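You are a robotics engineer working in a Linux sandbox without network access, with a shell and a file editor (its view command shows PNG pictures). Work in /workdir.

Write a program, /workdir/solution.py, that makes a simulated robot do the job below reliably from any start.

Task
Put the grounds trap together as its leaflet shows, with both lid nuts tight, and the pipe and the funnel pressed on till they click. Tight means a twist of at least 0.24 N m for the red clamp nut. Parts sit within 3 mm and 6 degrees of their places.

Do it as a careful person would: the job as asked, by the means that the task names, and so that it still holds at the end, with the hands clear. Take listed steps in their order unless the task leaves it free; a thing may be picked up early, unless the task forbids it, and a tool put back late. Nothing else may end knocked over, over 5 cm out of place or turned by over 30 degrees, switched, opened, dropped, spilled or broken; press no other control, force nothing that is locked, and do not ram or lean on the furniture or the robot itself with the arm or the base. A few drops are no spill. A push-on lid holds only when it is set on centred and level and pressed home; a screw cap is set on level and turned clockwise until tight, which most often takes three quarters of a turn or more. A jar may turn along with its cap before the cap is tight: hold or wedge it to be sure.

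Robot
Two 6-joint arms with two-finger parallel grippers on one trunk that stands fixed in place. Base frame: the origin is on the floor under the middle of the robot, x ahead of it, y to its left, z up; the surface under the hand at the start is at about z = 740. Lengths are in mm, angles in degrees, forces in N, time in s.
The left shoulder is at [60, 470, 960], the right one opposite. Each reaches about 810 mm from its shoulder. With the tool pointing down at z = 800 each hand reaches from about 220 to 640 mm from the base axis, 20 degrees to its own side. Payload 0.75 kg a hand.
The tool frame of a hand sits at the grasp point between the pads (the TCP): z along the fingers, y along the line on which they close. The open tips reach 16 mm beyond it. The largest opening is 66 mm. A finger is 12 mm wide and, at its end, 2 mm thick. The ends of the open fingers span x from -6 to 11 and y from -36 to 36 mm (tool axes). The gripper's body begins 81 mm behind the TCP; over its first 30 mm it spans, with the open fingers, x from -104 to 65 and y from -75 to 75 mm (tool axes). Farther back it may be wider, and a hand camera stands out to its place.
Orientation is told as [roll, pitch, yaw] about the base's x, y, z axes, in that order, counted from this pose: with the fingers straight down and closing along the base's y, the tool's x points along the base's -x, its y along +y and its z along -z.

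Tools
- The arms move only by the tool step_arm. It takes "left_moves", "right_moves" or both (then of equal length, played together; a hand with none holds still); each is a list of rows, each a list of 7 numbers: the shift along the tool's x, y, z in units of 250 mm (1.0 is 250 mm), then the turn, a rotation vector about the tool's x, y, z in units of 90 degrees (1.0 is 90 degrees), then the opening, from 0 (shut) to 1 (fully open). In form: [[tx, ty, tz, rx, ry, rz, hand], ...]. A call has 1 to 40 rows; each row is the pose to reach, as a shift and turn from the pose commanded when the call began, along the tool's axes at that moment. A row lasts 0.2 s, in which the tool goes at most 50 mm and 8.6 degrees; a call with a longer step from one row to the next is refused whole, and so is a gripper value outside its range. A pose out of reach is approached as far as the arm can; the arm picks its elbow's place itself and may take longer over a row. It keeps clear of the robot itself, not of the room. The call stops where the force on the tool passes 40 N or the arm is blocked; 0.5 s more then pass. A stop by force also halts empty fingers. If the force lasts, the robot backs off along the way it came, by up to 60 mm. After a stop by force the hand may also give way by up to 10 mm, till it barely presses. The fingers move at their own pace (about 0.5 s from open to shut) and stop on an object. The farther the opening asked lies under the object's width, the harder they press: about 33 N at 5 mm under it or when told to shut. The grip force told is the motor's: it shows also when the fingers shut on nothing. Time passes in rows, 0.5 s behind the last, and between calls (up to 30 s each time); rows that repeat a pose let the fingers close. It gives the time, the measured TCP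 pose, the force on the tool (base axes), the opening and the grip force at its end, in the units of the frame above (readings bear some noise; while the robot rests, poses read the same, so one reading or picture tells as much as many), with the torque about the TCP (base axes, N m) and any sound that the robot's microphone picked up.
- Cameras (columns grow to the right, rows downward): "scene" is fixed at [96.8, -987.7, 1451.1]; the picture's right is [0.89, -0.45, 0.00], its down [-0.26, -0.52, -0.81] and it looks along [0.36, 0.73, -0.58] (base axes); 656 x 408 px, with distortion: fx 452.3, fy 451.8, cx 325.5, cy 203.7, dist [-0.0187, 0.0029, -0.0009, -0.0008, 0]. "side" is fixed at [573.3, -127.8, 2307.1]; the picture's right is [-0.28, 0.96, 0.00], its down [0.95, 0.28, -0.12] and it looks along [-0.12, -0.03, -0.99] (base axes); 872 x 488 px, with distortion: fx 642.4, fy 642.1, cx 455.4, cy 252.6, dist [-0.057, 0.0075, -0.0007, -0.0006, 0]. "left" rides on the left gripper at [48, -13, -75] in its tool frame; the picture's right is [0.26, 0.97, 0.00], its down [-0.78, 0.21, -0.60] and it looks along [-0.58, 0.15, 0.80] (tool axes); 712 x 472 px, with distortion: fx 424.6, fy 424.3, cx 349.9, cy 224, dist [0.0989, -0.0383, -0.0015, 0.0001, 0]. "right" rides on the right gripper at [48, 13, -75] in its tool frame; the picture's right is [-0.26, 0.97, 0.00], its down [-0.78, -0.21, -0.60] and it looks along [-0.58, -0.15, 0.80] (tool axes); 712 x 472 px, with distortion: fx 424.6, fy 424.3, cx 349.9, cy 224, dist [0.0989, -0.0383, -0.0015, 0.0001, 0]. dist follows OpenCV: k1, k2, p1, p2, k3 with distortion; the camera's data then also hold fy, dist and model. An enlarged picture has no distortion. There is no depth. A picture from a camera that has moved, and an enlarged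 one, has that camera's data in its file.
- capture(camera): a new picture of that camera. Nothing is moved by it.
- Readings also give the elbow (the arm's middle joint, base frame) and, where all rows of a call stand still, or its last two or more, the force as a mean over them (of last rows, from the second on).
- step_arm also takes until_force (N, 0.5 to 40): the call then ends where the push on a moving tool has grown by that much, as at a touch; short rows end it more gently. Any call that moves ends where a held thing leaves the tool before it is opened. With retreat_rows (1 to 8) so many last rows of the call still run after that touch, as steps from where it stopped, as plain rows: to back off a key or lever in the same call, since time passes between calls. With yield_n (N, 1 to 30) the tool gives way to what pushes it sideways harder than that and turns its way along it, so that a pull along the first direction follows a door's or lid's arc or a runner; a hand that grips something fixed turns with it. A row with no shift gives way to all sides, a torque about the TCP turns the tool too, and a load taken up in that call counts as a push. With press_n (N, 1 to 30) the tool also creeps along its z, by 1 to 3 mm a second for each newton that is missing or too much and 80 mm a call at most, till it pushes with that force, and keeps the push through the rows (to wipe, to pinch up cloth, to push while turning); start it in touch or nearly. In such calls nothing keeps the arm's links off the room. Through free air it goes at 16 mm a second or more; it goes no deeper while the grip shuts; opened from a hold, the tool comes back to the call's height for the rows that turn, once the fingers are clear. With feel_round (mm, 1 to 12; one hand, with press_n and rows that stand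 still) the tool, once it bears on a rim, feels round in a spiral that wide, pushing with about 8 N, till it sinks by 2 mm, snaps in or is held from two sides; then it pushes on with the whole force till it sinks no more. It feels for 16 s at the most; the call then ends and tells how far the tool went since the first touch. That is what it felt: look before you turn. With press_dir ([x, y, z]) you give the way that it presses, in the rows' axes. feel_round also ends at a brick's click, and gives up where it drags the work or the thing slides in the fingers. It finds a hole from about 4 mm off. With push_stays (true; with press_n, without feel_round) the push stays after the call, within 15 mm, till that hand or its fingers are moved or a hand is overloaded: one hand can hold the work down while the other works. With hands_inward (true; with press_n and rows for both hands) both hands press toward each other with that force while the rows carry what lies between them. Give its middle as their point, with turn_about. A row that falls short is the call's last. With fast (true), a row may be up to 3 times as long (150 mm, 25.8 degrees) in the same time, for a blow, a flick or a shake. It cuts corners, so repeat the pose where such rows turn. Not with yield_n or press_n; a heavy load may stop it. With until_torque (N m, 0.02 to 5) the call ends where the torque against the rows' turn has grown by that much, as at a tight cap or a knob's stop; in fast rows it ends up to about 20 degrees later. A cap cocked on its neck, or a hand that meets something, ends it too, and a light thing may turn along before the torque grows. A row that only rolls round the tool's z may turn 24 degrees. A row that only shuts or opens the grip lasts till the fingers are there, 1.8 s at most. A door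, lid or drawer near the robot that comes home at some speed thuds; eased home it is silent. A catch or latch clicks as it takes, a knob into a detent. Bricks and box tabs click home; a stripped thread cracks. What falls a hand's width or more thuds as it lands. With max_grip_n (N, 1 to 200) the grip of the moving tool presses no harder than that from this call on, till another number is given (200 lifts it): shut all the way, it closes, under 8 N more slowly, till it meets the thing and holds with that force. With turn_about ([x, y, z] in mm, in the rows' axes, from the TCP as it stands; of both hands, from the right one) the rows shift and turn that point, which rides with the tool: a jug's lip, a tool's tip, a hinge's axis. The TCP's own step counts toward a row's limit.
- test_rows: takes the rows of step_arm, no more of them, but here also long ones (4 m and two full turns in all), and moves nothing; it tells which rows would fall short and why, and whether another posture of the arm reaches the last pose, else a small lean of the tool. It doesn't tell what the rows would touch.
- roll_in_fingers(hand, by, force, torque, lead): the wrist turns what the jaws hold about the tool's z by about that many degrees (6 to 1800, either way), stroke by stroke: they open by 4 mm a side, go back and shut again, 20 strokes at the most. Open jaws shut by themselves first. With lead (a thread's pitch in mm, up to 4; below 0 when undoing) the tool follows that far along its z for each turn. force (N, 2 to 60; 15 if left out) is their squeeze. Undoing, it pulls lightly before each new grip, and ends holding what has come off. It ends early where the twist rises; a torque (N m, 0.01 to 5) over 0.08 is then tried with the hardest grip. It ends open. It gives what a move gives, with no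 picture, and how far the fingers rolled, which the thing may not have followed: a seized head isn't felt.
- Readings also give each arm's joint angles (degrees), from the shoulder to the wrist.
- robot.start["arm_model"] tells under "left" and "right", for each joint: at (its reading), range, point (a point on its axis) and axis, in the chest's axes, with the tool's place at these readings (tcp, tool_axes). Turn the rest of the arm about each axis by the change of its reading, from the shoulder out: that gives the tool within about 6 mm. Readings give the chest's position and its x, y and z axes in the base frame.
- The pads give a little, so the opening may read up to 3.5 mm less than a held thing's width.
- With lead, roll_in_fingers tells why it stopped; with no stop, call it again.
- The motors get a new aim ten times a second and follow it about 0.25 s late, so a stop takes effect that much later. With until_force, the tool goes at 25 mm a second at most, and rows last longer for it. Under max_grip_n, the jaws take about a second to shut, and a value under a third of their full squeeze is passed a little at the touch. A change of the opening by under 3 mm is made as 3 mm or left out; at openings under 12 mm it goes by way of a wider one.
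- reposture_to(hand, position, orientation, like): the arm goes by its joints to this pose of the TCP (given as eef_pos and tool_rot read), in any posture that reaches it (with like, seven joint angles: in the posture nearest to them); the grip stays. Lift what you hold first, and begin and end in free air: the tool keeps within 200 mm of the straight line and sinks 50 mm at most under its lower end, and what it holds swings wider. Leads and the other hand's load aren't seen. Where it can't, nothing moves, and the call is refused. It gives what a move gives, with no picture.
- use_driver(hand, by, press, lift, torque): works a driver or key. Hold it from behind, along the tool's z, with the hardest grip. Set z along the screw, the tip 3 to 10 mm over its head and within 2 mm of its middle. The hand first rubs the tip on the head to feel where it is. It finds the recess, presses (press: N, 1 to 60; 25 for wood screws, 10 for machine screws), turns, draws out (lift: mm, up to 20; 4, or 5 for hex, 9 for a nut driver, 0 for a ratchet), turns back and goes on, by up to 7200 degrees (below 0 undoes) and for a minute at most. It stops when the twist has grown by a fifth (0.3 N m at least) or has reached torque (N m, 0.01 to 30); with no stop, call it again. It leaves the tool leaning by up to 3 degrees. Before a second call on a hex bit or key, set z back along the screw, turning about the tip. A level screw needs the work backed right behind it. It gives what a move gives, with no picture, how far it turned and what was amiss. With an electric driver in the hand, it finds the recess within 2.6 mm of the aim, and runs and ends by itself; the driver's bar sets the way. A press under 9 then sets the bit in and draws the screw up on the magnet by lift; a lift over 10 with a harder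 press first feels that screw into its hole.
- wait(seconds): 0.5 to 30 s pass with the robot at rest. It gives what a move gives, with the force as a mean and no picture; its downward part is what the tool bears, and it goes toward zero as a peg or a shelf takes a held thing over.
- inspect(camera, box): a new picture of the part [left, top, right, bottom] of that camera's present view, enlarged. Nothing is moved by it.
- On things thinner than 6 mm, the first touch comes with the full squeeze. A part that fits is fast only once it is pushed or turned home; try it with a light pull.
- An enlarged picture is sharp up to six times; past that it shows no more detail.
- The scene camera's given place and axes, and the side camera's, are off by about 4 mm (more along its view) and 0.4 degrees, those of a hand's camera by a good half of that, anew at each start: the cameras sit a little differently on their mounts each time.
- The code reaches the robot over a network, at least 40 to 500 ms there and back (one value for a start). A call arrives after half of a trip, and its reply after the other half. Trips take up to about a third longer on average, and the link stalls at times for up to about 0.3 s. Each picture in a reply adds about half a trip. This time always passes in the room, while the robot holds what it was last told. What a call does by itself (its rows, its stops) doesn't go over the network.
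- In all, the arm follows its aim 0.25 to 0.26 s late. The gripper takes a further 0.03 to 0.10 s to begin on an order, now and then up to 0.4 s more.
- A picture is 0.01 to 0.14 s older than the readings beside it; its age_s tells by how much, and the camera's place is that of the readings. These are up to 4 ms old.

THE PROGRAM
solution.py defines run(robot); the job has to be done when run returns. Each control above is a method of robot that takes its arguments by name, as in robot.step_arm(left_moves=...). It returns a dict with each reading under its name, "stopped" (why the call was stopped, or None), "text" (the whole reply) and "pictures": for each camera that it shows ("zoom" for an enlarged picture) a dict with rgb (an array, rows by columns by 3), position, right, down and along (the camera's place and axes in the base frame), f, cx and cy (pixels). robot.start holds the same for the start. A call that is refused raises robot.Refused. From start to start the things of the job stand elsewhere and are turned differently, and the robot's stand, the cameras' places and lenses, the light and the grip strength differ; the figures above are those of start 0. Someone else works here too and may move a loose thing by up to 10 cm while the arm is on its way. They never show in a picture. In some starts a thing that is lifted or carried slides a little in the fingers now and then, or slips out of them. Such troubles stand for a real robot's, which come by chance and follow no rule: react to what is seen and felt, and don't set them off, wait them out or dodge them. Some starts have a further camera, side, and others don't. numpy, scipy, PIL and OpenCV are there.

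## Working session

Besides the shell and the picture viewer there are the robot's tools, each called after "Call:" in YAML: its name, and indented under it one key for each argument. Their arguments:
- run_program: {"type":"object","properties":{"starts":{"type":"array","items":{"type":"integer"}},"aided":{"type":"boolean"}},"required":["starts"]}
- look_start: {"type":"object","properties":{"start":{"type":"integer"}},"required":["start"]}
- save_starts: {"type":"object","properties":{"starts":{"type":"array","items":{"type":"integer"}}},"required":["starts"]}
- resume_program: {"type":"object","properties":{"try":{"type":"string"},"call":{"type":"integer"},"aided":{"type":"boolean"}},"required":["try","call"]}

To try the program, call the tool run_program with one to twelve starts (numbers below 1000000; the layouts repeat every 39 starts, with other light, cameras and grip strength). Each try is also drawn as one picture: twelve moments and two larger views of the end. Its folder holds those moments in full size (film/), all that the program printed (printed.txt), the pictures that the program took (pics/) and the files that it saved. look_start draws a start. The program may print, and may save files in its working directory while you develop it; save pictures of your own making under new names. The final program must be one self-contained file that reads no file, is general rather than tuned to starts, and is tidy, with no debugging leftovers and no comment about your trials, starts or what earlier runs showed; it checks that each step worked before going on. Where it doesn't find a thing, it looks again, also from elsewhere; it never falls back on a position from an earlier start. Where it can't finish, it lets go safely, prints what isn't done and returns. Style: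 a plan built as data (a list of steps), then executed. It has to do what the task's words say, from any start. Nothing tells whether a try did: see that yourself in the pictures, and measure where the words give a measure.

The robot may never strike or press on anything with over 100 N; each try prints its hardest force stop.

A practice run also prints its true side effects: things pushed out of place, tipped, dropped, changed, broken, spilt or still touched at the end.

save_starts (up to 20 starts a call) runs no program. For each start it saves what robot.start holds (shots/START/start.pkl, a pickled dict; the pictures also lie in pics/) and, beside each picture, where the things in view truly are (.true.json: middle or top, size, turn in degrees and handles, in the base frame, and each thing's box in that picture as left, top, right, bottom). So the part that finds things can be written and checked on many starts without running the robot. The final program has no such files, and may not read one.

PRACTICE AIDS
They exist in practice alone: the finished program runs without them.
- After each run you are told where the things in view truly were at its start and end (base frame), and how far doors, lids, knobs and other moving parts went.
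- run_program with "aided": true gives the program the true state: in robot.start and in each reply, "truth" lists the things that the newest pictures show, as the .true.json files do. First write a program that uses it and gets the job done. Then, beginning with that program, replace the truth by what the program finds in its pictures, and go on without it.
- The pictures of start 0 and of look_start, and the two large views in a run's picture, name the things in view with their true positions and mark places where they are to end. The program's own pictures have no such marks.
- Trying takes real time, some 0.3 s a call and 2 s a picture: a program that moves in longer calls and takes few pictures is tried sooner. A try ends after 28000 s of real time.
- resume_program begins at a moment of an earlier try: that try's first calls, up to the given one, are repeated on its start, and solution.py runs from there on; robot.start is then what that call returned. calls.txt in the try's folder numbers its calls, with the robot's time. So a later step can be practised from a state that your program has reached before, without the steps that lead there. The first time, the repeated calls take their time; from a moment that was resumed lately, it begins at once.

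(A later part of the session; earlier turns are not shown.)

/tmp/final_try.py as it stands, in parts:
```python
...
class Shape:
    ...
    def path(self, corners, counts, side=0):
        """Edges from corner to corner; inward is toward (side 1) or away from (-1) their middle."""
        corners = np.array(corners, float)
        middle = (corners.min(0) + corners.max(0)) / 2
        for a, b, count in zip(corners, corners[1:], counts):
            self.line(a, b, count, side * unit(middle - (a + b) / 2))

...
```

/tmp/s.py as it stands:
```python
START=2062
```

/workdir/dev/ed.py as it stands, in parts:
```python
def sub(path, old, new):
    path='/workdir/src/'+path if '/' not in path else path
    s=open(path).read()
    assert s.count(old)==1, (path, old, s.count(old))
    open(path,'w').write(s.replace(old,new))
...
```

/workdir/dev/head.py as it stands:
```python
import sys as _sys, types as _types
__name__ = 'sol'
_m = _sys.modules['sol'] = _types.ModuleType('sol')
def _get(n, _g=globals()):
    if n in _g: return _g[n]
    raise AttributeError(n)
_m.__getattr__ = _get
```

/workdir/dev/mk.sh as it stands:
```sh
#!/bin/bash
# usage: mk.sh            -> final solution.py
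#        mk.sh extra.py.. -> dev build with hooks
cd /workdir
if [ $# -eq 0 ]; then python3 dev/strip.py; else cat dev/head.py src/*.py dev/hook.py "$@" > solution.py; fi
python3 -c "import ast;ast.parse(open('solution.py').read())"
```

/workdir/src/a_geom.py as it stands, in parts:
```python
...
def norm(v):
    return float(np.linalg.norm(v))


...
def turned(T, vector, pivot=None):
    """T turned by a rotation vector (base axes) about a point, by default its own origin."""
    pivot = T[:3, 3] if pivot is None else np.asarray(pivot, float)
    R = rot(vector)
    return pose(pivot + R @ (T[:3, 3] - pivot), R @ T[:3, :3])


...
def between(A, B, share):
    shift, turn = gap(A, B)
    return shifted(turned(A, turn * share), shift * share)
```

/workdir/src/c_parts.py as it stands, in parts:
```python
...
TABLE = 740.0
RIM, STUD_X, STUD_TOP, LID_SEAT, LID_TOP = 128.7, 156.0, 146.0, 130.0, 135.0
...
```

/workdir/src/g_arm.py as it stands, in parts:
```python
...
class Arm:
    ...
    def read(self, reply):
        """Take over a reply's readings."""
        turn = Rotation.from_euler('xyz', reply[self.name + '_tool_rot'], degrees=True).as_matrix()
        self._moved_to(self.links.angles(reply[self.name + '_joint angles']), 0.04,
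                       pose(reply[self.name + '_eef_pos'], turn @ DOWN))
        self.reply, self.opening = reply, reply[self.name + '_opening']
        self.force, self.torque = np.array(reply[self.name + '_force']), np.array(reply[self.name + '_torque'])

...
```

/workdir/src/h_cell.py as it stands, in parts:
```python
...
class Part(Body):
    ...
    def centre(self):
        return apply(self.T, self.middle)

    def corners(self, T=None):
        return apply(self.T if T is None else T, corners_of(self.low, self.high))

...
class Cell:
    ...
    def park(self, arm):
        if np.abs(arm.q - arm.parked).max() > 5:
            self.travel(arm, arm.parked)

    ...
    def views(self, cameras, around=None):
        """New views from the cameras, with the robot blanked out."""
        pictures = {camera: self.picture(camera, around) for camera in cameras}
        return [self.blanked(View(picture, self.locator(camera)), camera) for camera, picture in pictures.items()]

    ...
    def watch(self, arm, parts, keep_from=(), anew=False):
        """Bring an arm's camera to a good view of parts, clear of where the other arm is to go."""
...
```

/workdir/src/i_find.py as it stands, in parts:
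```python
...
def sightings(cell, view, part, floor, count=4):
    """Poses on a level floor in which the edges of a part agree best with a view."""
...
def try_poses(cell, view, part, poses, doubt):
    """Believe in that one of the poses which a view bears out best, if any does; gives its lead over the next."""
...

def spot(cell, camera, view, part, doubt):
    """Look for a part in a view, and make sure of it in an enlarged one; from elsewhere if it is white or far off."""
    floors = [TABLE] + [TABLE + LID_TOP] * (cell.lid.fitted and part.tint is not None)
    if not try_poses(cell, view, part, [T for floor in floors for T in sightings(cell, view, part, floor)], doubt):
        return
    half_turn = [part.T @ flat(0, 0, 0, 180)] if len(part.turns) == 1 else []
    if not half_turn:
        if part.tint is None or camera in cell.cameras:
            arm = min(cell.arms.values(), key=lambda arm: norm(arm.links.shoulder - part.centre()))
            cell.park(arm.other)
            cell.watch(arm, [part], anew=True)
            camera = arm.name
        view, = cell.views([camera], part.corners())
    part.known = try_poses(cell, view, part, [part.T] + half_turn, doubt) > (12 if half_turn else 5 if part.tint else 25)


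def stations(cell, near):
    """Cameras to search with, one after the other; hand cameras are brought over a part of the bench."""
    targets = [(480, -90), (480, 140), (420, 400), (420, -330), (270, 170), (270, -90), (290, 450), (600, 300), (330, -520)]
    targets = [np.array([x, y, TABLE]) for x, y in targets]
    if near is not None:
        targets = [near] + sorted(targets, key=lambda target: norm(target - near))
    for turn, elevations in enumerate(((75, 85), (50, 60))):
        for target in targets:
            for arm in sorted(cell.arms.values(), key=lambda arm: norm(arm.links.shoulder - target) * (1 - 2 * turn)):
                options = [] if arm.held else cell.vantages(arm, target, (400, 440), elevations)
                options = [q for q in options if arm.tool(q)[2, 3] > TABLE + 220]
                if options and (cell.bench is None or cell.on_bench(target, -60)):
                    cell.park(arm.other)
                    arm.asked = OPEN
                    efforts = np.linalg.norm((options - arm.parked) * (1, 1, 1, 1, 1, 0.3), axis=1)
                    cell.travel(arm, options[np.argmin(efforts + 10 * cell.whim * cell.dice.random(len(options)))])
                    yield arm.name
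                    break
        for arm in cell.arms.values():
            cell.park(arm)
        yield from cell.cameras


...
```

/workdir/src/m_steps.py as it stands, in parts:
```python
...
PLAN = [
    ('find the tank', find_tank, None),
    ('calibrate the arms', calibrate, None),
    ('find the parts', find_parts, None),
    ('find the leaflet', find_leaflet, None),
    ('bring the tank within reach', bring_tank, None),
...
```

```bash
cd /workdir; cat src/c_parts.py
```

```text
# ----------------------------------------------------------------------------------------------
# The kit: each part's origin is the middle of its underside; the tank's x points to its outlet
# ----------------------------------------------------------------------------------------------

TABLE = 740.0
RIM, STUD_X, STUD_TOP, LID_SEAT, LID_TOP = 128.7, 156.0, 146.0, 130.0, 135.0
SPIGOT_X, SPIGOT_FOOT, SPIGOT_TOP, INLET_X, INLET_TOP = 99.5, 44.0, 61.0, -85.0, 21.0
SLOT_X, RAIL_TOP, FLOOR = {'white baffle': -15.0, 'orange baffle': 50.0}, 120.0, 6.5
BASKET_X, LEDGE = -79.5, 39.3
RACK_FLOOR, RACK_PITCH = 12.0, 56.0


def tank_shape():
    shape = Shape((1, 0, 0))
    length, width, inner_length, inner_width = 140, 85, 137.6, 82.7
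    shape.rectangle(-length, length, -width, width, RIM, 36, 22, 1)
    shape.rectangle(-inner_length, inner_length, -inner_width, inner_width, RIM, 36, 22, -1)
    shape.rectangle(-length, length, -width, width, 0.2, 20, 12)
    shape.rectangle(-inner_length, inner_length, -inner_width, inner_width, FLOOR, 14, 8)
    shape.path([(x, -width, z) for x, z in ((-62, 50), (62, 50), (62, 97), (-62, 97), (-62, 50))], [12, 6, 12, 6], -1)
    shape.box((-length, length), (-width, width), (0, FLOOR))
    for a in (-1, 1):
        shape.box((a * inner_length, a * length), (-width, width), (0, RIM))
        shape.box((-length, length), (a * inner_width, a * width), (0, RIM))
        shape.box((a * length, a * 171), (-15.4, 15.4), (118, RIM))
        for z in (RIM, 118):
            lug = [(a * x, y, z) for x, y in ((length, -15.4), (171, -15.4), (171, 15.4), (length, 15.4))]
            shape.path(lug, [6, 6, 6], int(z == RIM))
        shape.cone(a * STUD_X, 0, RIM, 3.9, STUD_TOP - 2, 3.9, 4)
        shape.ring(a * STUD_X, 0, STUD_TOP - 0.6, 3.1, 10, 1)
        for b in (-1, 1):
            shape.line((a * length, b * width, 0), (a * length, b * width, RIM), 12)
            for slot in SLOT_X.values():
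                near, far, y = slot + b * 2.76, slot + b * 6.9, a * 74.6
                shape.box((near, far), (y, a * inner_width), (0, RAIL_TOP))
                top = [(near, a * inner_width), (near, y), (far, y), (far, a * inner_width)]
                shape.path([(*corner, RAIL_TOP) for corner in top], [3, 2, 3], 1)
                for x in (near, far):
                    shape.line((x, y, FLOOR), (x, y, RAIL_TOP), 10)
        shape.box((-inner_length, -24.3), (a * 70.3, a * inner_width), (LEDGE - 3, LEDGE))
        ledge = [(-inner_length, 70.3), (-24.3, 70.3), (-24.3, inner_width), (-inner_length, inner_width)]
        shape.path([(x, a * y, LEDGE) for x, y in ledge], [12, 2, 8])
    shape.ring(SPIGOT_X, 0, SPIGOT_TOP, 14.2, 16, 1)
    shape.ring(SPIGOT_X, 0, SPIGOT_TOP, 11.8, 14, -1)
    shape.cone(SPIGOT_X, 0, SPIGOT_FOOT, 15, SPIGOT_TOP - 1, 14.6, 4)
    shape.box((78, inner_length), (-21, 21), (0, SPIGOT_FOOT))
    shape.box((length, 172), (-15, 15), (6, 36))
    return shape


def lid_shape():
    shape = Shape((-1, 0, 0))
    shape.box((-141, 141), (-86, 86), (0, 4.6))
    shape.box((-171, 171), (-18.4, 18.4), (0, 4.6))
    shape.box((-36, 36), (-6.3, 6.3), (23.5, 35.8))
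    for a in (-1, 1):
        for edge, z in ((shape.line, 0.4), (shape.brow, 4.5)):
            edge((-139, a * 86, z), (139, a * 86, z), 30, -a * Y)
            edge((a * 171, -16, z), (a * 171, 16, z), 5, -a * X)
            for b in (-1, 1):
                edge((a * 141, b * 21, z), (a * 141, b * 83, z), 9, -a * X)
                edge((a * 144, b * 18.4, z), (a * 168, b * 18.4, z), 5, -b * Y)
        shape.ring(a * STUD_X, 0, 5, 5, 10)
        shape.box((a * 25, a * 35.5), (-6.3, 6.3), (0, 35.8))
        for x, y in itertools.product((25, 35.5), (-6.4, 6.4)):
            shape.line((a * x, y, 5), (a * x, y, 23), 3)
        shape.brow((-35, a * 6.1, 35.7), (35, a * 6.1, 35.7), 12, -a * Y)
        shape.line((-25, a * 6.1, 23.3), (25, a * 6.1, 23.3), 8)
    shape.ring(INLET_X, 0, INLET_TOP, 11.5, 16)
    shape.ring(INLET_X, 0, INLET_TOP, 8.5, 14, 1)
    shape.cone(INLET_X, 0, 5, 12.9, 16, 12.9, 3)
    shape.cone(INLET_X, 0, 16, 12.9, INLET_TOP, 11.5, 2)
    shape.rectangle(-120, -50, -65.1, -38.7, 5, 12, 6, -1)
    shape.rectangle(62.7, 127, -59.2, -44.7, 5, 12, 4, -1)
    return shape


def basket_shape():
    shape = Shape((0, -1, 0))
    shape.rectangle(-52, 52, -77, 77, 80, 14, 20, 1)
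    shape.rectangle(-49, 49, -74, 74, 80, 14, 20)
    shape.rectangle(-52, 52, -77, 77, 0, 10, 14, 1)
    shape.box((-52, 52), (-77, 77), (0, 3))
    shape.box((-52, 52), (-6.1, 6.1), (63.4, 79))
    for a in (-1, 1):
        shape.box((a * 49, a * 52), (-77, 77), (0, 80))
        shape.box((-52, 52), (a * 74, a * 77), (0, 80))
        for b, z in ((-1, 63.4), (1, 79)):
            shape.line((a * 52, b * 77, 0), (a * 52, b * 77, 80), 8)
            shape.line((-49, a * 6.1, z), (49, a * 6.1, z), 12)
    return shape


def baffle_shape(slotted):
    shape = Shape((0, 0, 0) if slotted else (0, 1, 1))
    shape.box((-2, 2), (-81, 81), (0, 102))
    shape.box((-6, 6), (-30, 30), (102, 119))
    for a in (-1, 1):
        def on_face(x, *corners):
            return [(a * x, y, z) for y, z in corners]
        shape.path(on_face(2, (-30, 102), (-81, 102), (-81, 0), (81, 0), (81, 102), (30, 102)), [8, 16, 22 * slotted, 16, 8], 1)
        shape.path(on_face(5.7, (-30, 102), (-30, 118.7), (30, 118.7), (30, 102)), [4, 9, 4], 1)
        shape.line((-5.5, a * 30, 118.7), (5.5, a * 30, 118.7), 2)
        if slotted:
            for middle, side in itertools.product(range(-60, 61, 12), (-2, 2)):
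                shape.path(on_face(2, (middle + side, 22), (middle + side, 85)), [2])
        else:
            shape.path(on_face(2, (-81, 0), (-38.5, 0), (-38.5, 26), (38.5, 26), (38.5, 0), (81, 0)), [6, 4, 10, 4, 6])
    return shape


def pipe_shape():
    shape = Shape((1, 0, 0))
    for z in (0, 70):
        shape.ring(0, 0, z, 19.3, 28)
        shape.ring(0, 0, z, 16.4, 22, -1)
        shape.cone(0, 0, z, 16.4, z, 19.3)
    shape.cone(0, 0, 0, 19.5, 70, 19.5, 16)
    return shape


def funnel_shape():
    shape = Shape((0, -0.5, -1))
    shape.ring(0, 0, 50, 27.9, 32, 1)
    shape.ring(0, 0, 50, 25.3, 28)
    shape.ring(0, 0, 0, 16.6, 20, 1)
    shape.ring(0, 0, 1.2, 13.3, 20, -1)
    shape.cone(0, 0, 1.2, 13.4, 20, 13.4)
    shape.cone(0, 0, 0, 16.6, 20, 16.6, 5, 1)
    shape.cone(0, 0, 20, 16.6, 45, 27.9, 6, 1)
    shape.cone(0, 0, 45, 27.9, 50, 27.9, 2, 1)
    return shape


def nut_shape():
    shape = Shape((0, 1, 0))
    shape.ring(0, 0, 15.5, 16.2, 30, 1)
    shape.ring(0, 0, 5.5, 16.4, 30, 1)
    shape.ring(0, 0, 16, 4.15, 16)
    shape.ring(0, 0, 0, 4.15, 12)
    shape.ring(0, 0, 0.2, 8.6, 20)
    shape.cone(0, 0, 5.7, 16.55, 15, 16.55, 4, 1)
    shape.cone(0, 0, 0, 8.6, 5.7, 8.6, 2)
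    shape.cone(0, 0, 15.4, 4.3, 15.4, 15.9)
    shape.cone(0, 0, 0.6, 4.3, 0.6, 8.4)
    shape.cone(0, 0, 5.9, 4.3, 5.9, 15.9)
    return shape


def leaflet_shape():
    """The leaflet's board, which leans back from its foot along x: its outline, its grid and its dark pictures."""
    shape, slope = Shape((-1, 0, 0)), np.array([X, rot(X * 60) @ Y])
    lines = [[(-210, 0), (-210, 305), (210, 305), (210, 0), (-210, 0)], [(0, 8.5), (0, 96)]]
    lines += [[(-202, v), (202, v)] for v in (8.5, 96, 185, 273.5)] + [[(u, 96), (u, 273.5)] for u in (-101, 0, 101)]
    pictures = [[(44, 12), (157, 12), (157, 80.5), (44, 80.5)], [(-71, 162), (-19.5, 148), (-30.5, 126), (-82, 140.5)],
                [(-129.5, 89.5), (-58, 70), (-58, 34), (-73.5, 13.5), (-145, 34), (-145, 59.5)],
                [(-174, 251), (-116.5, 236), (-116.5, 206.5), (-129.5, 189), (-187.5, 205.5), (-187.5, 227.5)]]
    for corners, side in [(line, 0) for line in lines] + [(picture + picture[:1], 1) for picture in pictures]:
        lengths = np.linalg.norm(np.diff(corners, axis=0), axis=1)
        shape.path(np.array(corners) @ slope, (lengths / (8 if side else 20)).astype(int), side)
    for top in np.linspace(33, 264, 8):
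        shape.box((-232, 232), (1 + top * np.tan(np.radians(30)), 215), (0, top))
    return shape
```

```bash
cd /workdir; cat dev/x_fall.py; grep -n "def find_again" -A40 src/*.py | sed 's/^src\/[a-z_]*.py.//'; grep -n "def recover" -A45 src/*.py | sed 's/^src\/[a-z_]*.py.//'
```

```text
def lay(cell, part, stand):
    """dev: bring a part into a given stand on a free spot"""
    stands = part.stands
    for _ in range(3):
        part.refresh()
        part.stands = [stand]
        spots, room = free_spots(cell, part, [cell.tank.T])
        part.stands = stands
        spots = spots[room > 50]
        now = grip_costs(cell, part, part.T).min(2)
        costs = rough_costs(cell, part, spots)
        totals = (now + costs).min((1, 2)) + np.linalg.norm(spots[:, :3, 3] - part.T[:3, 3], axis=1) / 100
        k = next(k for k in totals.argsort() if np.isfinite((now + grip_costs(cell, part, spots[k]).min(2)).min()))
        dbg('lay', part.name, totals[k], spots[k][:3, 3])
        if take(cell, part, grip_costs(cell, part, spots[k]).min(2)):
            put_down(cell, holder_of(cell, part), spots[k])
            return


def refind(cell, part):
    before = part.T
    find_again(cell, part)
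    dbg('REFOUND', part.name, part.centre(), part.T[:3, 2], 'was', apply(before, part.middle), before[:3, 2],
        [(t['centre'], t.get('tilt')) for (n, k), t in cell.robot.truth.items() if part.name.split()[-1] in n])
    for _ in range(2):
        arm = min(cell.arms.values(), key=lambda arm: norm(arm.links.shoulder - part.centre()))
        cell.watch(arm, [part], anew=True)
        cell.look([arm.name], [part], part.corners())


def fall_test(cell, part):
    up, side = part.tumbles or part.stands[1:]
    lay(cell, part, side)
    refind(cell, part)
    lay(cell, part, up)
    refind(cell, part)
    arm = fetch(cell, part)
    dbg('FETCHED', part.name, inv(part.value)[:3, 2])
    put_back(cell)
    refind(cell, part)


PLAN[5:] = [('fall', fall_test, 'first nut'), ('fall', fall_test, 'funnel')]
def carry_out(cell, step, part):
    checkpoint(cell, 'step %s' % step.__name__)
    try:
        step(cell, *[cell.parts[part]] if part else [])
    except TROUBLES as t:
        dbg('TROUBLE', _tb.format_exc()); print(t)
        let_go(cell)
    return True


RESUME = {2062: 'runs/046_start2062/cp_104.pkl', 2054: 'runs/046_start2054/cp_120.pkl'}
def run(robot):
    cell = restore(robot, '/workdir/' + RESUME[START])
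    for n in ('first nut', 'second nut'):
        cell.parts[n].shape = nut_shape()
    def go():
        for _, step, part in PLAN[5:]:
            carry_out(cell, step, part)
    guarded(go)
386:def find_again(cell, part):
387-    """Find a part that has gone missing: in its seat if it was last over the tank, else on the bench."""
388-    tank, last, axis = cell.tank, part.centre(), part.T[:3, 2]
389-    arm = min(cell.arms.values(), key=lambda arm: norm(arm.tool()[:3, 3] - last))
390-    if part is tank or room_for_tank(tank.T[None], last[None]) > 0 or not seen_in_seat(cell, arm, part):
391-        if part.taken_from is not None:
392-            part.may_have_fallen()
393-        guides = [cell.parts['orange baffle']] * (part.name == 'white baffle')
394-        search(cell, guides + [part], np.r_[last[:2], TABLE], 30 if cell.bench is None else 8)
395-        if part.name == 'standpipe' and part.T[:3, 2] @ axis < -0.5:
396-            part.rest(part.T @ part.stands[1], 2)
397-
398-
399-def recover(cell, trouble, tries):
400-    """Prepare for another try; if troubles go on, put down what is held and look the bench over."""
401-    free_hands(cell)
402-    cell.beliefs.loosen(cell.tank, 3 * NUDGE)
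403-    if isinstance(trouble, Missing):
404-        find_again(cell, trouble.part)
405-    if isinstance(trouble, Awry):
406-        put_back(cell)
407-    if cell.surveyed:
408-        if tries in (4, 7):
409-            put_back(cell)
410-            search(cell, loose_parts(cell))
411-        lost = [part for part in cell.parts.values() if not part.known]
412-        for part in lost:
413-            part.may_have_fallen()
414-        search(cell, lost)
415-        if np.isinf(job_costs(cell, cell.tank.T[None])[0]) or (tries > 1 and hemmed_parts(cell)):
416-            put_back(cell)
417-            bring_tank(cell)
418-
419-
420-def carry_out(cell, step, part):
421-    """Do one step, trying again after troubles; tells whether it got done."""
422-    trouble = None
423-    for tries in range(10):
424-        cell.whim = 2.5 * min(tries, 5)
425-        try:
426-            if trouble:
399:def recover(cell, trouble, tries):
400-    """Prepare for another try; if troubles go on, put down what is held and look the bench over."""
401-    free_hands(cell)
402-    cell.beliefs.loosen(cell.tank, 3 * NUDGE)
403-    if isinstance(trouble, Missing):
404-        find_again(cell, trouble.part)
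405-    if isinstance(trouble, Awry):
406-        put_back(cell)
407-    if cell.surveyed:
408-        if tries in (4, 7):
409-            put_back(cell)
410-            search(cell, loose_parts(cell))
411-        lost = [part for part in cell.parts.values() if not part.known]
412-        for part in lost:
413-            part.may_have_fallen()
414-        search(cell, lost)
415-        if np.isinf(job_costs(cell, cell.tank.T[None])[0]) or (tries > 1 and hemmed_parts(cell)):
416-            put_back(cell)
417-            bring_tank(cell)
418-
419-
420-def carry_out(cell, step, part):
421-    """Do one step, trying again after troubles; tells whether it got done."""
422-    trouble = None
423-    for tries in range(10):
424-        cell.whim = 2.5 * min(tries, 5)
425-        try:
426-            if trouble:
427-                recover(cell, trouble, tries)
428-            step(cell, *[cell.parts[part]] if part else [])
429-            return True
430-        except TROUBLES as problem:
431-            trouble = problem
432-            print(problem)
433-            dbg('TROUBLE', repr(problem), '' if isinstance(problem, Trouble) else _tb.format_exc())
434-    return False
435-
436-
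437-def let_go(cell):
438-    """Put down what is held, and take the hands away, as far as that can be done."""
439-    for action in (free_hands, put_back, free_hands, withdraw):
440-        with contextlib.suppress(*TROUBLES):
441-            action(cell)
442-
443-
444-def run(robot):
```

```bash
cd /workdir; cat src/e_belief.py; grep -n "^def make_\|^def upended\|^LEANS" src/*.py
```

```text
# ----------------------------------------------------------------------------------------------
# Beliefs: one Kalman filter over the poses of parts and cameras and the arms' errors
# ----------------------------------------------------------------------------------------------

def twists(point, axes=np.eye(3)):
    """Twists about the base's origin of unit shifts along axes and unit turns about them at point."""
    J = np.zeros((6, 6))
    J[:3, :3] = J[3:, 3:] = axes
    J[:3, 3:] = np.radians(np.cross(point, axes.T)).T
    return J


class Numbers:
    """Some numbers among the beliefs."""

    def __init__(self, beliefs, spread):
        self.value, self.spread = np.zeros(len(spread)), np.array(spread, float)
        beliefs.add(self, spread)

    def nudge(self, step):
        self.value = self.value + step


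class Body:
    """A pose among the beliefs: of a fixed camera or a part, which may be in an arm's hand.

    It counts as seen where a view shows at least so many mm of its edges, and enough of them match.
    """

    least, enough = 40.0, 0.4

    def __init__(self, beliefs, shape=None):
        self.beliefs, self.shape, self.holder, self.pivot = beliefs, shape, None, np.zeros(3)
        self.value = self.T = np.eye(4)
        beliefs.add(self, np.zeros(6))

    def put(self, T, spread, holder=None, pivot=(0, 0, 0)):
        """Start afresh at pose T; spread is the doubt in its shifts and its turns about pivot.

        With a holder, T and spread are in the axes of that arm's tool.
        """
        self.value, self.holder, self.pivot = T, holder, np.array(pivot, float)
        self.beliefs.reset(self, spread)
        self.refresh()

    def nudge(self, step):
        self.value = shifted(turned(self.value, step[3:], apply(self.value, self.pivot)), step[:3])

    def locate(self):
        """The pose in the base frame, and its twist for a change in each of the beliefs."""
        parent, J = self.holder.locate() if self.holder else (np.eye(4), self.beliefs.no_twist())
        T = parent @ self.value
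        J[:, self.slot] = twists(apply(T, self.pivot), parent[:3, :3])
        return T, J

    def refresh(self):
        self.T, self.J = self.locate()


class Beliefs:
    """All that is estimated, with its covariance P, and the ways to correct it by pictures."""

    def __init__(self):
        self.blocks, self.P, self.moved = [], np.zeros((0, 0)), np.zeros(0)
        self.chance = np.random.default_rng(0)

    def add(self, block, spread):
        block.slot = slice(len(self.P), len(self.P) + len(spread))
        self.blocks.append(block)
        self.P, self.moved = np.pad(self.P, (0, len(spread))), np.pad(self.moved, (0, len(spread)))
        self.reset(block, spread)

    def no_twist(self):
        return np.zeros((6, len(self.P)))

    def reset(self, block, spread, keep=0.0):
        """Keep only a share of what ties a block to the others, and add to its doubt."""
        self.P = self.P.copy()
        self.P[block.slot] *= keep
        self.P[:, block.slot] *= keep
        self.P[block.slot, block.slot] += np.diag(np.square(spread))

    def loosen(self, block, spread):
        self.reset(block, spread, 1.0)

    def save(self):
        return self.P, self.moved, [block.value for block in self.blocks]

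    def restore(self, saved):
        self.P, self.moved, values = saved
        for block, value in zip(self.blocks, values):
            block.value = value

    @staticmethod
    def relative(J, other, point):
        """Shift and turn, about point, of one thing against another for a change in each belief."""
        return twists(-point) @ (J - other)

    def doubt(self, body, other, point):
        """Standard deviation of body's shift and turn against other, about point."""
        G = self.relative(body.locate()[1], other.locate()[1], point)
        return np.sqrt(np.maximum(np.diag(G @ self.P @ G.T), 0))

    def _step(self, pulls, origin):
        """One Gauss-Newton step on pulls, with P as the covariance about origin; gives the surprise."""
        rows, Hs, gs = [], [], []
        for trace, (H, g) in pulls:
            sight = trace.centre - trace.view.eye()
            floor = np.diag(np.repeat([0.7, 0.15] if trace.view.stale else [0.12, 0.04], 3) ** 2)
            floor[:3, :3] += np.outer(sight, sight) * 0.002 ** 2
            soften = np.linalg.inv(np.eye(6) + H @ floor)
            rows.append(self.relative(trace.body.J, trace.view.J, trace.centre))
            Hs.append(soften @ H)
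            gs.append(soften @ g)
        G, H, done = np.vstack(rows), block_diag(*Hs), self.moved - origin
        PG = self.P @ G.T
        gain = np.linalg.inv(np.eye(len(H)) + H @ G @ PG)
        strain = gain @ (np.concatenate(gs) + H @ G @ done)
        step = PG @ strain - done
        self.moved = self.moved + step
        for block in self.blocks:
            block.nudge(step[block.slot])
        for item in {item for trace, _ in pulls for item in (trace.view, trace.body)}:
            item.refresh()
        self._gained = PG, gain @ H
        return float(strain @ G @ PG @ strain)

    def _fit(self, pairs, screens, reaches, origin):
        """Lay the bodies' edges on those of the views; gives the last traces and the surprise."""
        traces, surprise = [], 0.0
        for reach in reaches:
            traces = [trace for trace in (Trace(view, body, screens) for view, body in pairs) if trace.seen > 15]
            if not traces:
                return [], 0.0
            for trace in traces:
                trace.search(reach)
            for narrow in (0.6, 0.5, 0.4, 0.33, 0.25, 0.25):
                surprise = self._step([(trace, trace.pull(narrow)) for trace in traces], origin)
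        PG, weight = self._gained
        self.P = self.P - PG @ ((weight + weight.T) / 2) @ PG.T
        return traces, surprise

    def _guesses(self, trace, count):
        """Likely shifts and turns of a body in a view, and the reach (mm) that a fit from them needs."""
        G = self.relative(trace.body.J, trace.view.J, trace.centre)
        cover = G @ self.P @ G.T + 1e-6 * np.eye(6)
        some = np.arange(0, len(trace.points), len(trace.points) // 160 + 1)
        flow, scale = trace.flow()[some], float(np.median(trace.scale))
        slide = flow.mean(0)
        wander = slide @ cover @ slide.T
        bend = np.sqrt(np.einsum('nij,jk,nik->n', flow - slide, cover, flow - slide).mean())
        far = np.sqrt(np.linalg.eigvalsh(wander)[-1])
        if max(far, bend) < max(0.7 * scale, 1.2):
            return [np.zeros(6)], 2.5
        blur = int(np.clip(max(far / 5, bend / 4, scale * 0.7), 1, 8))
        span = int(min(3.2 * far, 220) / blur) + 2
        shifts = np.stack(np.meshgrid(*[np.arange(-span, span + 1) * blur] * 2), -1)
        follow = cover @ slide.T @ np.linalg.inv(wander)
        unlikely = np.einsum('abi,ij,abj->ab', shifts, np.linalg.inv(wander + blur ** 2 * np.eye(2)), shifts)
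        shapes = self.chance.multivariate_normal(np.zeros(6), cover, int(np.clip(8 * (bend / blur) ** 2, 1, 60)))
        shapes[0], found = 0, []
        for twist in shapes - shapes @ (follow @ slide).T:
            moved = shifted(turned(trace.body.T, twist[3:], trace.centre), twist[:3])
            pixels = trace.view.project(apply(moved, trace.points[some]))
            score = trace.view.sweep(pixels, trace.normals[some], trace.lengths[some], span, blur) - 0.006 * unlikely
            for _ in range(count):
                v, u = np.unravel_index(score.argmax(), score.shape)
                found.append((score[v, u], pixels + shifts[v, u] - trace.pixels[some]))
                score[max(v - 2, 0):v + 3, max(u - 2, 0):u + 3] = -np.inf
        ways = []
        for _, way in sorted(found, key=lambda entry: -entry[0]):
            if len(ways) < count and all(np.abs(way - other).mean() > 1.5 * blur for other in ways):
                ways.append(way)
        A = flow.reshape(-1, 6)
        solver = np.linalg.solve(A.T @ A + len(A) * 0.1 * blur ** 2 * np.linalg.inv(cover), A.T)
        return [solver @ way.ravel() for way in ways], float(np.clip(2.5 * blur / scale, 3, 12))

    def lock(self, view, body, screens, count=3):
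        """Look for a body in a view, about where it is believed to be; gives the match if found, else 0."""
        for item in (view, body, *screens):
            item.refresh()
        trace = Trace(view, body, screens)
        if trace.seen < body.least:
            return 0.0
        start = best = self.save()
        merit, match = -np.inf, 0.0
        guesses, reach = self._guesses(trace, count)
        for twist in guesses:
            firm = np.diag([1e2] * 6)
            self._step([(trace, (firm, firm @ twist))], start[1])
            for screen in screens:
                screen.refresh()
            traces, surprise = self._fit([(view, body)], screens, sorted({reach, 2.5, 1.2}, reverse=True), start[1])
            if traces and traces[0].seen >= body.least and surprise < 45:
                share = traces[0].match()
                if share > body.enough and share - 0.004 * surprise > merit:
                    merit, match, best = share - 0.004 * surprise, share, self.save()
            self.restore(start)
            view.refresh()
            body.refresh()
        self.restore(best)
        for item in (view, body, *screens):
            item.refresh()
        return match

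    def observe(self, views, bodies, screens):
        """Correct the beliefs by the views; gives the match of each view and body that agree."""
        P, origin = self.P, self.moved
        matches = {(view, body): self.lock(view, body, screens) for body in bodies
                   for view in sorted(views, key=lambda view: -Trace(view, body, screens).seen)}
        matches = {pair: match for pair, match in matches.items() if match}
        if len(matches) > 1:
            locked, self.P = self.save(), P
            if not self._fit(list(matches), screens, (2, 1.2), origin)[0]:
                self.restore(locked)
        for item in (*views, *screens):
            item.refresh()
        return matches
src/h_cell.py:8:LEANS = (0, -10, 10, -20, 20, -30, 30)
src/h_cell.py:104:def upended(height):
src/h_cell.py:108:def make_pipe(beliefs):
src/h_cell.py:118:def make_lid(beliefs):
src/h_cell.py:124:def make_basket(beliefs):
src/h_cell.py:132:def make_baffle(beliefs, name, tint=None):
src/h_cell.py:141:def make_funnel(beliefs):
src/h_cell.py:151:def make_nut(beliefs, name, x):
src/j_hand.py:243:def make_room(cell, part):
```

```bash
cd /workdir; sed -n 1,185p src/h_cell.py
```

```text
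# ----------------------------------------------------------------------------------------------
# The cell: the parts and where they go, what is in the way, and looking
# ----------------------------------------------------------------------------------------------

FAR = 40.0
LEANS = (0, -10, 10, -20, 20, -30, 30)
BENCH = (-290.0, -800.0), (412.0, 272.0)  # the free part of the bench, seen from the white baffle in its rack


def spins(count):
    return [flat(0, 0, 0, 360 * k / count) for k in range(count)]


def grips_at(height, leans, across=(0,), back=0):
    """Tool poses so far back from a point on a part's axis, leaning about the line of closing, which is turned from y."""
    return [pose(Z * height, rot(Z * yaw) @ rot(Y * lean) @ DOWN) @ pose(-Z * back) for yaw in across for lean in leans]


class Part(Body):
    """A part of the kit.

    seats: its poses in the tank's frame once fitted; entry: how far above that it begins to engage.
    grips: tool poses in its own frame, of which so many as fitting will do to fit it; widths: its size in each.
    stands: the ways it rests on the table; tumbles: further ones after a fall; turns: the turns that leave it the same.
    tint: how much redder and yellower than the table it is, if at all.
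    drags: tool poses by which it can be dragged, though not lifted, and the opening for them.
    slip: how far it may slide and tip in the fingers, in the tool's axes.
    """

    def __init__(self, beliefs, name, shape, seat=(0, 0, 0), top=0.0, grips=(), turns=1, width=0.0, tint=None):
        super().__init__(beliefs, shape)
        self.name, self.seats, self.entry, self.tint = name, [pose(seat)], top - seat[2], tint
        self.grips, self.widths, self.fitting = np.array(grips), np.full(len(grips), width), len(grips)
        self.turns, self.stands, self.tumbles = np.array(spins(turns)), [pose()], []
        self.width, self.opening, self.round = width, min(width + 16, OPEN), turns > 2
        self.low, self.high = shape.bounds()
        self.middle = np.array([0, 0, self.high[2] / 2])
        self.points = thinned(np.vstack([shape.marks[:, :3], self.middle]), 8 + norm(self.high) / 12)
        self.known, self.fitted, self.sure, self.rooms = False, False, 0.52, {}
        self.slip = np.array([1.5, 0.1, 1.5, 0.2, 2.0, 0.2])
        self.way, self.taken_from, self.drags, self.drag_opening = self.seats[0], None, [], 24

    def rest(self, T, doubt, turn=None):
        """Believe the part to lie at T, give or take so many mm and degrees."""
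        lean = 2 if 'baffle' in self.name else 0.2
        self.put(T, [doubt, doubt, 0.3, lean, lean, doubt / 2 if turn is None else turn], pivot=self.middle)
        self.known = True

    def may_have_fallen(self):
        self.stands, self.tumbles = self.stands + self.tumbles, []

    def centre(self):
        return apply(self.T, self.middle)

    def corners(self, T=None):
        return apply(self.T if T is None else T, corners_of(self.low, self.high))

    def feet(self):
        """Points of its lower end in the axes of the tool that holds it; of a round part, the middle alone."""
        if self.round:
            return apply(self.value, [Z * self.high[2] * (self.way[2, 2] < 0)])
        if self.name == 'lid':
            return apply(self.value, [-X * STUD_X, X * STUD_X])
        return apply(self.value, corners_of(self.low, self.high)[::2])

    def layings(self, step):
        """The different poses in which it can rest at the origin, about step degrees apart."""
        poses = []
        for stand in self.stands:
            period = 360 / len(self.turns) if abs(stand[2, 2]) > 0.99 else 360
            poses += [flat(0, 0, 0, yaw) @ stand for yaw in np.arange(0, period, step)]
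        return poses


class Ghost:
    """A shape at some pose: a fixture, or a part where it might be."""

    def __init__(self, shape, T):
        self.shape, self.T = shape, T
        self.low, self.high = shape.bounds()

    def refresh(self):
        pass


def fixture(T, xs, ys, zs):
    shape = Shape()
    shape.box(xs, ys, zs)
    return Ghost(shape, T)


def platform_shape():
    """The robot's platform, which overhangs the bench, with the bases of both arms and the room behind them."""
    shape = Shape()
    shape.box((-300, 182), (-620, 620), (785, 842))
    shape.box((-300, -170), (-300, 300), (836, 1400))
    for side in (-1, 1):
        shape.box((-40, 160), (side * 390, side * 550), (836, 990))
    return shape


def upended(height):
    return pose(Z * height, rot(X * 180))


def make_pipe(beliefs):
    grips = grips_at(56, LEANS[:3]) + grips_at(42, (-45, 45)) + grips_at(44, (-65, 65, -85, 85), back=6)
    pipe = Part(beliefs, 'standpipe', pipe_shape(), (SPIGOT_X, 0, SPIGOT_FOOT), SPIGOT_TOP,
                grips + [upended(70) @ grip for grip in grips], 48, 39)
    pipe.seats.append(pipe.seats[0] @ upended(70))
    pipe.stands += [upended(70), pose((-35, 0, 19.5), rot(Y * 90))]
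    pipe.sure = 0.45
    return pipe


def make_lid(beliefs):
    lid = Part(beliefs, 'lid', lid_shape(), (0, 0, LID_SEAT), STUD_TOP, grips_at(29, LEANS, (0, 180)), 1, 13)
    lid.drags, lid.drag_opening = pose(X * INLET_X) @ np.array(grips_at(18.5, (40, 44, 48, 52), range(0, 360, 5))), 44
    return lid


def make_basket(beliefs):
    basket = Part(beliefs, 'basket', basket_shape(), (BASKET_X, 0, LEDGE), RIM, grips_at(71, LEANS), 2, 12, (-0.17, 0))
    basket.drags = [turn @ pose(place) @ grip for turn in basket.turns
                    for place, yaw in (((0, 75.5, 0), 0), ((50.5, 40, 0), 90), ((50.5, -40, 0), 90))
                    for grip in grips_at(73, (35, 50), (yaw, yaw + 180))]
    return basket


def make_baffle(beliefs, name, tint=None):
    baffle = Part(beliefs, name, baffle_shape(tint is None), (SLOT_X[name], 0, FLOOR), RIM,
                  grips_at(109, (*LEANS, -40, 40), (90,)), 2, 12, tint)
    baffle.stands = [pose(Z * RACK_FLOOR)]
    if tint is None:
        baffle.enough = 0.6  # half of its edges match even where it is taken to be some slots off
    return baffle


def make_funnel(beliefs):
    by_rim, by_neck = grips_at(48, (*LEANS[:5], -38, 38)), grips_at(8, (-128, 128), back=7)
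    funnel = Part(beliefs, 'funnel', funnel_shape(), (INLET_X, 0, LID_TOP), LID_SEAT + INLET_TOP,
                  by_rim + by_neck, 24, 56, (-0.17, -0.35))
    funnel.widths[len(by_rim):], funnel.fitting = 33, 5
    funnel.tumbles = [upended(50), pose((-24.2, 0, 16.1), rot(Y * 76))]
    funnel.slip = np.array([2, 0.3, 3, 3, 3, 0.2])
    return funnel


def make_nut(beliefs, name, x):
    """A nut can only be turned in a grip along its axis."""
    grips = grips_at(10, (0,), back=7.5) + grips_at(10, (-12, 12, -25, 25, -38, 38, -48, 48), back=9)
    nut = Part(beliefs, name, nut_shape(), (x, 0, LID_TOP), STUD_TOP,
               grips + grips_at(9, (-140, 140, -160, 160), back=10), 24, 33, (0.27, 0.16))
    nut.tumbles = [upended(16), pose((-8, 0, 16.2), rot(Y * 90))]
    nut.fitting, nut.sure, nut.slip = 1, 0.42, np.array([1.5, 0.2, 1.5, 1, 2, 0.2])
    return nut


def kit(beliefs):
    tank = Part(beliefs, 'tank', tank_shape())
    tank.least = 24  # under the lid, a stud may be all that shows
    parts = [tank, make_lid(beliefs), make_basket(beliefs), make_baffle(beliefs, 'orange baffle', (0.19, 0.35)),
             make_baffle(beliefs, 'white baffle'), make_funnel(beliefs), make_nut(beliefs, 'first nut', -STUD_X),
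             make_nut(beliefs, 'second nut', STUD_X), make_pipe(beliefs)]
    return {part.name: part for part in parts}


def paced(path, poses, room, stride, turn):
    """A path's joint angles a row apart, with at most so many mm and degrees to a row; slower in little room."""
    steps = np.linalg.norm([gap(a, b) for a, b in zip(poses, poses[1:])], axis=2) if len(path) > 1 else np.zeros((0, 2))
    rows = np.maximum((steps / (stride, turn)).max(1), np.abs(np.diff(path, axis=0)).max(1) / turn)
    times = np.r_[0, np.cumsum(rows * np.where(room[1:] < FAR, 1.7, 1))]
    count = int(times[-1]) + 3
    speeds = np.minimum(np.minimum(np.arange(count), np.arange(count)[::-1]) * 0.35 + 0.35, 1)
    return list(np.array([np.interp(np.cumsum(speeds) / speeds.sum() * times[-1], times, joint) for joint in path.T]).T)


class Cell:
    """The robot, the parts and the fixtures, as far as they are known; whim is how much chance sways a choice."""

    def __init__(self, robot):
        self.robot, self.beliefs = robot, Beliefs()
        self.arms = {name: Arm(robot, name, self.beliefs) for name in ('left', 'right')}
```

```bash
cd /workdir; cat > /tmp/e.py <<'EOF'
import sys; sys.path.insert(0,'dev')
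from ed import *
between('i_find.py','def spot(cell, camera, view, part, doubt):','def stations(cell, near):','''def twins(part):
    """Other poses in which a part would look much the same: turned round or, after a fall, upside down."""
    if len(part.turns) == 1 or (part.tint and abs(part.T[2, 2]) < 0.5):
        return [turned(part.T, Z * 180, part.centre())]
    return [part.T @ stand for stand in part.stands[1:2] if part.tint]


def spot(cell, camera, view, part, doubt):
    """Look for a part in a view; make sure of a small one in an enlarged view, from elsewhere if it is white or far off."""
    floors = [TABLE] + [TABLE + LID_TOP] * (cell.lid.fitted and part.tint is not None)
    if not try_poses(cell, view, part, [T for floor in floors for T in sightings(cell, view, part, floor)], doubt):
        return
    large = part in (cell.tank, cell.lid)
    if not large:
        if part.tint is None or camera in cell.cameras:
            arm = min(cell.arms.values(), key=lambda arm: norm(arm.links.shoulder - part.centre()))
            cell.park(arm.other)
            cell.watch(arm, [part], anew=True)
            camera = arm.name
        view, = cell.views([camera], part.corners())
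    part.known = try_poses(cell, view, part, [part.T] + twins(part), doubt) > (12 if large else 5 if part.tint else 25)


''')
sub('h_cell.py',"baffle.enough = 0.6 ","baffle.enough = 0.57 ")
EOF
python3 /tmp/e.py; cat dev/ed.py; grep -n "def twins" -B3 -A28 src/i_find.py; grep -n "def turned" -A6 src/a_geom.py
```

```text
def sub(path, old, new):
    path='/workdir/src/'+path if '/' not in path else path
    s=open(path).read()
    assert s.count(old)==1, (path, old, s.count(old))
    open(path,'w').write(s.replace(old,new))
def between(path, a, b, new):
    """replace from the start of a up to (not including) b"""
    path='/workdir/src/'+path
    s=open(path).read(); assert s.count(a)==1,(a,s.count(a)); i=s.index(a); j=s.index(b,i+1) if b else len(s)
    open(path,'w').write(s[:i]+new+s[j:])
111-    return results[0][0] - max([0] + [merit for merit, _ in results[1:]]) if results else 0
112-
113-
114:def twins(part):
115-    """Other poses in which a part would look much the same: turned round or, after a fall, upside down."""
116-    if len(part.turns) == 1 or (part.tint and abs(part.T[2, 2]) < 0.5):
117-        return [turned(part.T, Z * 180, part.centre())]
118-    return [part.T @ stand for stand in part.stands[1:2] if part.tint]
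119-
120-
121-def spot(cell, camera, view, part, doubt):
122-    """Look for a part in a view; make sure of a small one in an enlarged view, from elsewhere if it is white or far off."""
123-    floors = [TABLE] + [TABLE + LID_TOP] * (cell.lid.fitted and part.tint is not None)
124-    if not try_poses(cell, view, part, [T for floor in floors for T in sightings(cell, view, part, floor)], doubt):
125-        return
126-    large = part in (cell.tank, cell.lid)
127-    if not large:
128-        if part.tint is None or camera in cell.cameras:
129-            arm = min(cell.arms.values(), key=lambda arm: norm(arm.links.shoulder - part.centre()))
130-            cell.park(arm.other)
131-            cell.watch(arm, [part], anew=True)
132-            camera = arm.name
133-        view, = cell.views([camera], part.corners())
134-    part.known = try_poses(cell, view, part, [part.T] + twins(part), doubt) > (12 if large else 5 if part.tint else 25)
135-
136-
137-def stations(cell, near):
138-    """Cameras to search with, one after the other; hand cameras are brought over a part of the bench."""
139-    targets = [(480, -90), (480, 140), (420, 400), (420, -330), (270, 170), (270, -90), (290, 450), (600, 300), (330, -520)]
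140-    targets = [np.array([x, y, TABLE]) for x, y in targets]
141-    if near is not None:
142-        targets = [near] + sorted(targets, key=lambda target: norm(target - near))
85:def turned(T, vector, pivot=None):
86-    """T turned by a rotation vector (base axes) about a point, by default its own origin."""
87-    pivot = T[:3, 3] if pivot is None else np.asarray(pivot, float)
88-    R = rot(vector)
89-    return pose(pivot + R @ (T[:3, 3] - pivot), R @ T[:3, :3])
90-
91-
```

```bash
cd /workdir; echo 'START=2054' > /tmp/s.py; dev/mk.sh dev/x_fall.py /tmp/s.py
```

```text
(no output)
```

Call:
resume_program:
  try: "046_start2054"
  call: 120
  aided: true

```text
start 2054: the program ran to its end; ended at 331 s after 0 calls; force stops 0; side effects: none; picture: runs/048_start2054/film.png
truly, at the start (base frame, mm): grounds trap tank middle [501.0, -148.0, 813.0], turned -83.0 degrees; white baffle middle [520.0, 147.0, 811.0], turned -90.0 degrees; orange baffle middle [520.0, 203.0, 811.0], turned -90.0 degrees; strainer basket middle [412.0, 302.0, 780.0], turned 87.0 degrees; trap lid middle [427.0, -464.0, 758.0], turned 168.0 degrees; white standpipe middle [683.0, 278.0, 759.0], turned 35.0 degrees; red clamp nut middle [355.0, 157.0, 748.0], turned 127.0 degrees; red clamp nut middle [333.0, -229.0, 748.0], turned -125.0 degrees; blue inlet funnel middle [319.0, -144.0, 765.0], turned -33.0 degrees; trap leaflet middle [767.0, -305.0, 873.0], turned -86.0 degrees
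truly, at the end (base frame, mm): grounds trap tank middle [321.0, 3.0, 813.0], turned -90.0 degrees; white baffle middle [520.0, 147.0, 811.0], turned -90.0 degrees; orange baffle middle [520.0, 203.0, 811.0], turned -90.0 degrees; strainer basket middle [412.0, 302.0, 780.0], turned 87.0 degrees; trap lid middle [427.0, -464.0, 758.0], turned 168.0 degrees; white standpipe middle [683.0, 278.0, 759.0], turned 35.0 degrees; red clamp nut middle [270.0, 284.0, 748.0], turned -67.0 degrees; red clamp nut middle [294.0, -318.0, 748.0], turned 10.0 degrees; blue inlet funnel middle [323.0, -574.0, 765.0], turned -138.0 degrees
truly, parts that move: brown mailer left inner wall turns from 90 (shut) to 0 (open) degrees: 0 at the start, 0 to 0 on the way, 0 at the end; brown mailer left wall top turns from 90 (shut) to 0 (open) degrees: 0 at the start, 0 to 0 on the way, 0 at the end; brown mailer left front ear turns from 90 (shut) to 0 (open) degrees: -0 at the start, -0 to -0 on the way, -0 at the end; brown mailer left outer wall turns from 90 (shut) to 0 (open) degrees: -0 at the start, -0 to -0 on the way, -0 at the end; brown mailer left back ear turns from 90 (shut) to 0 (open) degrees: 0 at the start, 0 to 0 on the way, 0 at the end
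recent call last):
  File "solution.py", line 2909, in guarded
    f(*a)
    ~^^^^
  File "solution.py", line 2984, in go
    carry_out(cell, step, part)
    ~~~~~~~~~^^^^^^^^^^^^^^^^^^
  File "solution.py", line 2970, in carry_out
    step(cell, *[cell.parts[part]] if part else [])
    ~~~~^^^^^^^^^^^^^^^^^^^^^^^^^^^^^^^^^^^^^^^^^^^
  File "solution.py", line 2956, in fall_test
    lay(cell, part, side)
    ~~~^^^^^^^^^^^^^^^^^^
  File "solution.py", line 2936, in lay
    k = next(k for k in totals.argsort() if np.isfinite((now + grip_costs(cell, part, spots[k]).min(2)).min()))
StopIteration
```

```bash
cd /workdir; grep -v '  try ' runs/048_start2054/dbg.txt | cut -c1-170 | tail -30; echo; grep -v '  try ' runs/046_start2054/dbg.txt | cut -c1-170 | tail -12; grep -n "def free_spots" -A28 src/j_hand.py;  grep -n "def grip_costs" -A28 src/j_hand.py
```

```text
[120] restored left [ 0.   0.  -0.1] 0.0
[120] restored right [ 0.  -0.2 -0.2] 0.0
[120] == checkpoint step fall_test t=331 pics 29
[120] Traceback (most recent call last):
  File "solution.py", line 2909, in guarded
    f(*a)
    ~^^^^
  File "solution.py", line 2984, in go
    carry_out(cell, step, part)
    ~~~~~~~~~^^^^^^^^^^^^^^^^^^
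  File "solution.py", line 2970, in carry_out
    step(cell, *[cell.parts[part]] if part else [])
    ~~~~^^^^^^^^^^^^^^^^^^^^^^^^^^^^^^^^^^^^^^^^^^^
  File "solution.py", line 2956, in fall_test
    lay(cell, part, side)
    ~~~^^^^^^^^^^^^^^^^^^
  File "solution.py", line 2936, in lay
    k = next(k for k in totals.argsort() if np.isfinite((now + grip_costs(cell, part, spots[k]).min(2)).min()))
StopIteration

[120] END t=331 pics 29 cpu 35

  File "solution.py", line 2961, in carry_out
    step(cell, *[cell.parts[part]] if part else [])
    ~~~~^^^^^^^^^^^^^^^^^^^^^^^^^^^^^^^^^^^^^^^^^^^
  File "solution.py", line 2948, in fall_test
    refind(cell, part)
    ~~~~~~^^^^^^^^^^^^
  File "solution.py", line 2938, in refind
    [(t['middle'], t.get('tilt')) for (n, k), t in cell.robot.truth.items() if part.name.split()[-1] in n])
      ~^^^^^^^^^^
KeyError: 'middle'

[138] END t=379 pics 32 cpu 83
164:def free_spots(cell, part, way):
165-    """Poses in which a part could rest on the table, and how far each is from a way of the tank."""
166-    step = 25 if norm(part.high) < 60 else 35
167-    places = np.array([(x, y, TABLE) for x in range(225, 640, step) for y in range(-640, 720, step)], float)
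168-    layings = part.layings(45 if part.high[0] < 100 else 20)
169-    spots = np.array([shifted(laying, place) for place in places[cell.on_bench(places)] for laying in layings])
170-    spots = spots[cell.on_bench(placed(spots, part.points), 12).all(1)]
171-    spots = spots[cell.clearance(placed(spots, part.points), cell.solids(part), table=False) > 20]
172-    room = np.full(len(spots), np.inf)
173-    for T in way:
174-        clear = room > MARGIN
175-        gaps = room_for_tank(T[None], placed(spots[clear], part.points).reshape(-1, 3))
176-        room[clear] = np.minimum(room[clear], gaps.reshape(-1, len(part.points)).min(1))
177-    return spots, room
178-
179-
180-def regripped(goal, costs):
181-    """What each hold costs on to goal, if the part may be set down and gripped anew at spots with these costs."""
182-    for _ in range(3 * bool(len(costs))):
183-        goal = np.minimum(goal, (costs + (costs + goal).min((1, 2), keepdims=True)).min(0) + REGRIP)
184-    return goal
185-
186-
187-def stopover(cell, part, now, goal, way=()):
188-    """The spot on the table that is next on the best way from the holds of now to those of goal, and its costs.
189-
190-    If the tank is to slide along a way, the part has to rest once where it is clear of that.
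191-    """
192-    slid = cell.trap_at(way[-1]) if len(way) else []
41:def grip_costs(cell, part, T, lift=LIFT, solids=None):
42-    """The cost of each arm, grip and turn for a part at pose T."""
43-    poses = T @ part.turns[None] @ part.grips[:, None]
44-    solids = cell.solids(part) if solids is None else solids
45-    return np.array([tool_costs(cell, arm, part.opening, poses, lift, solids) for arm in cell.arms.values()])
46-
47-
48-def rough_costs(cell, part, poses, lift=LIFT, seat=None):
49-    """The cost of each hold for a part at each of many poses, by reach and by the room at a seat in the tank."""
50-    holds, costs = part.turns[None, ::len(part.turns) // 12 or 1] @ part.grips[:, None], []
51-    for arm in cell.arms.values():
52-        room = np.zeros(holds.shape[:2])
53-        if seat is not None:
54-            key = arm.name, seat.tobytes()
55-            if key not in part.rooms:
56-                part.rooms[key] = room_costs(cell, arm, part.opening, cell.tank.T @ seat @ holds, [cell.tank])
57-            room = for_fitting(part, part.rooms[key].T).T
58-        each, good = np.full((len(poses), *room.shape), np.inf), np.isfinite(room)
59-        each[:, good] = reach_costs(arm, np.array(poses)[:, None] @ holds[good], lift) + room[good]
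60-        costs.append(each.min(2))
61-    return np.stack(costs, 1)
62-
63-
64-def fitting_costs(cell, part, tanks):
65-    """The cost of each hold for fitting a part, with the tank at each of many poses."""
66-    return np.min([rough_costs(cell, part, tanks @ seat, part.entry + 25, seat) for seat in part.seats], axis=0)
67-
68-
69-def for_fitting(part, costs):
```

```bash
cd /workdir; python3 - <<'EOF'
s=open('dev/x_fall.py').read()
s=s.replace("        for _, step, part in PLAN[5:]:\n","        for _, step, part in (PLAN[6:] if START == 2054 else PLAN[5:6]):\n")
open('dev/x_fall.py','w').write(s)
EOF
echo 'START=2054' > /tmp/s.py; dev/mk.sh dev/x_fall.py /tmp/s.py
```

```text
(no output)
```

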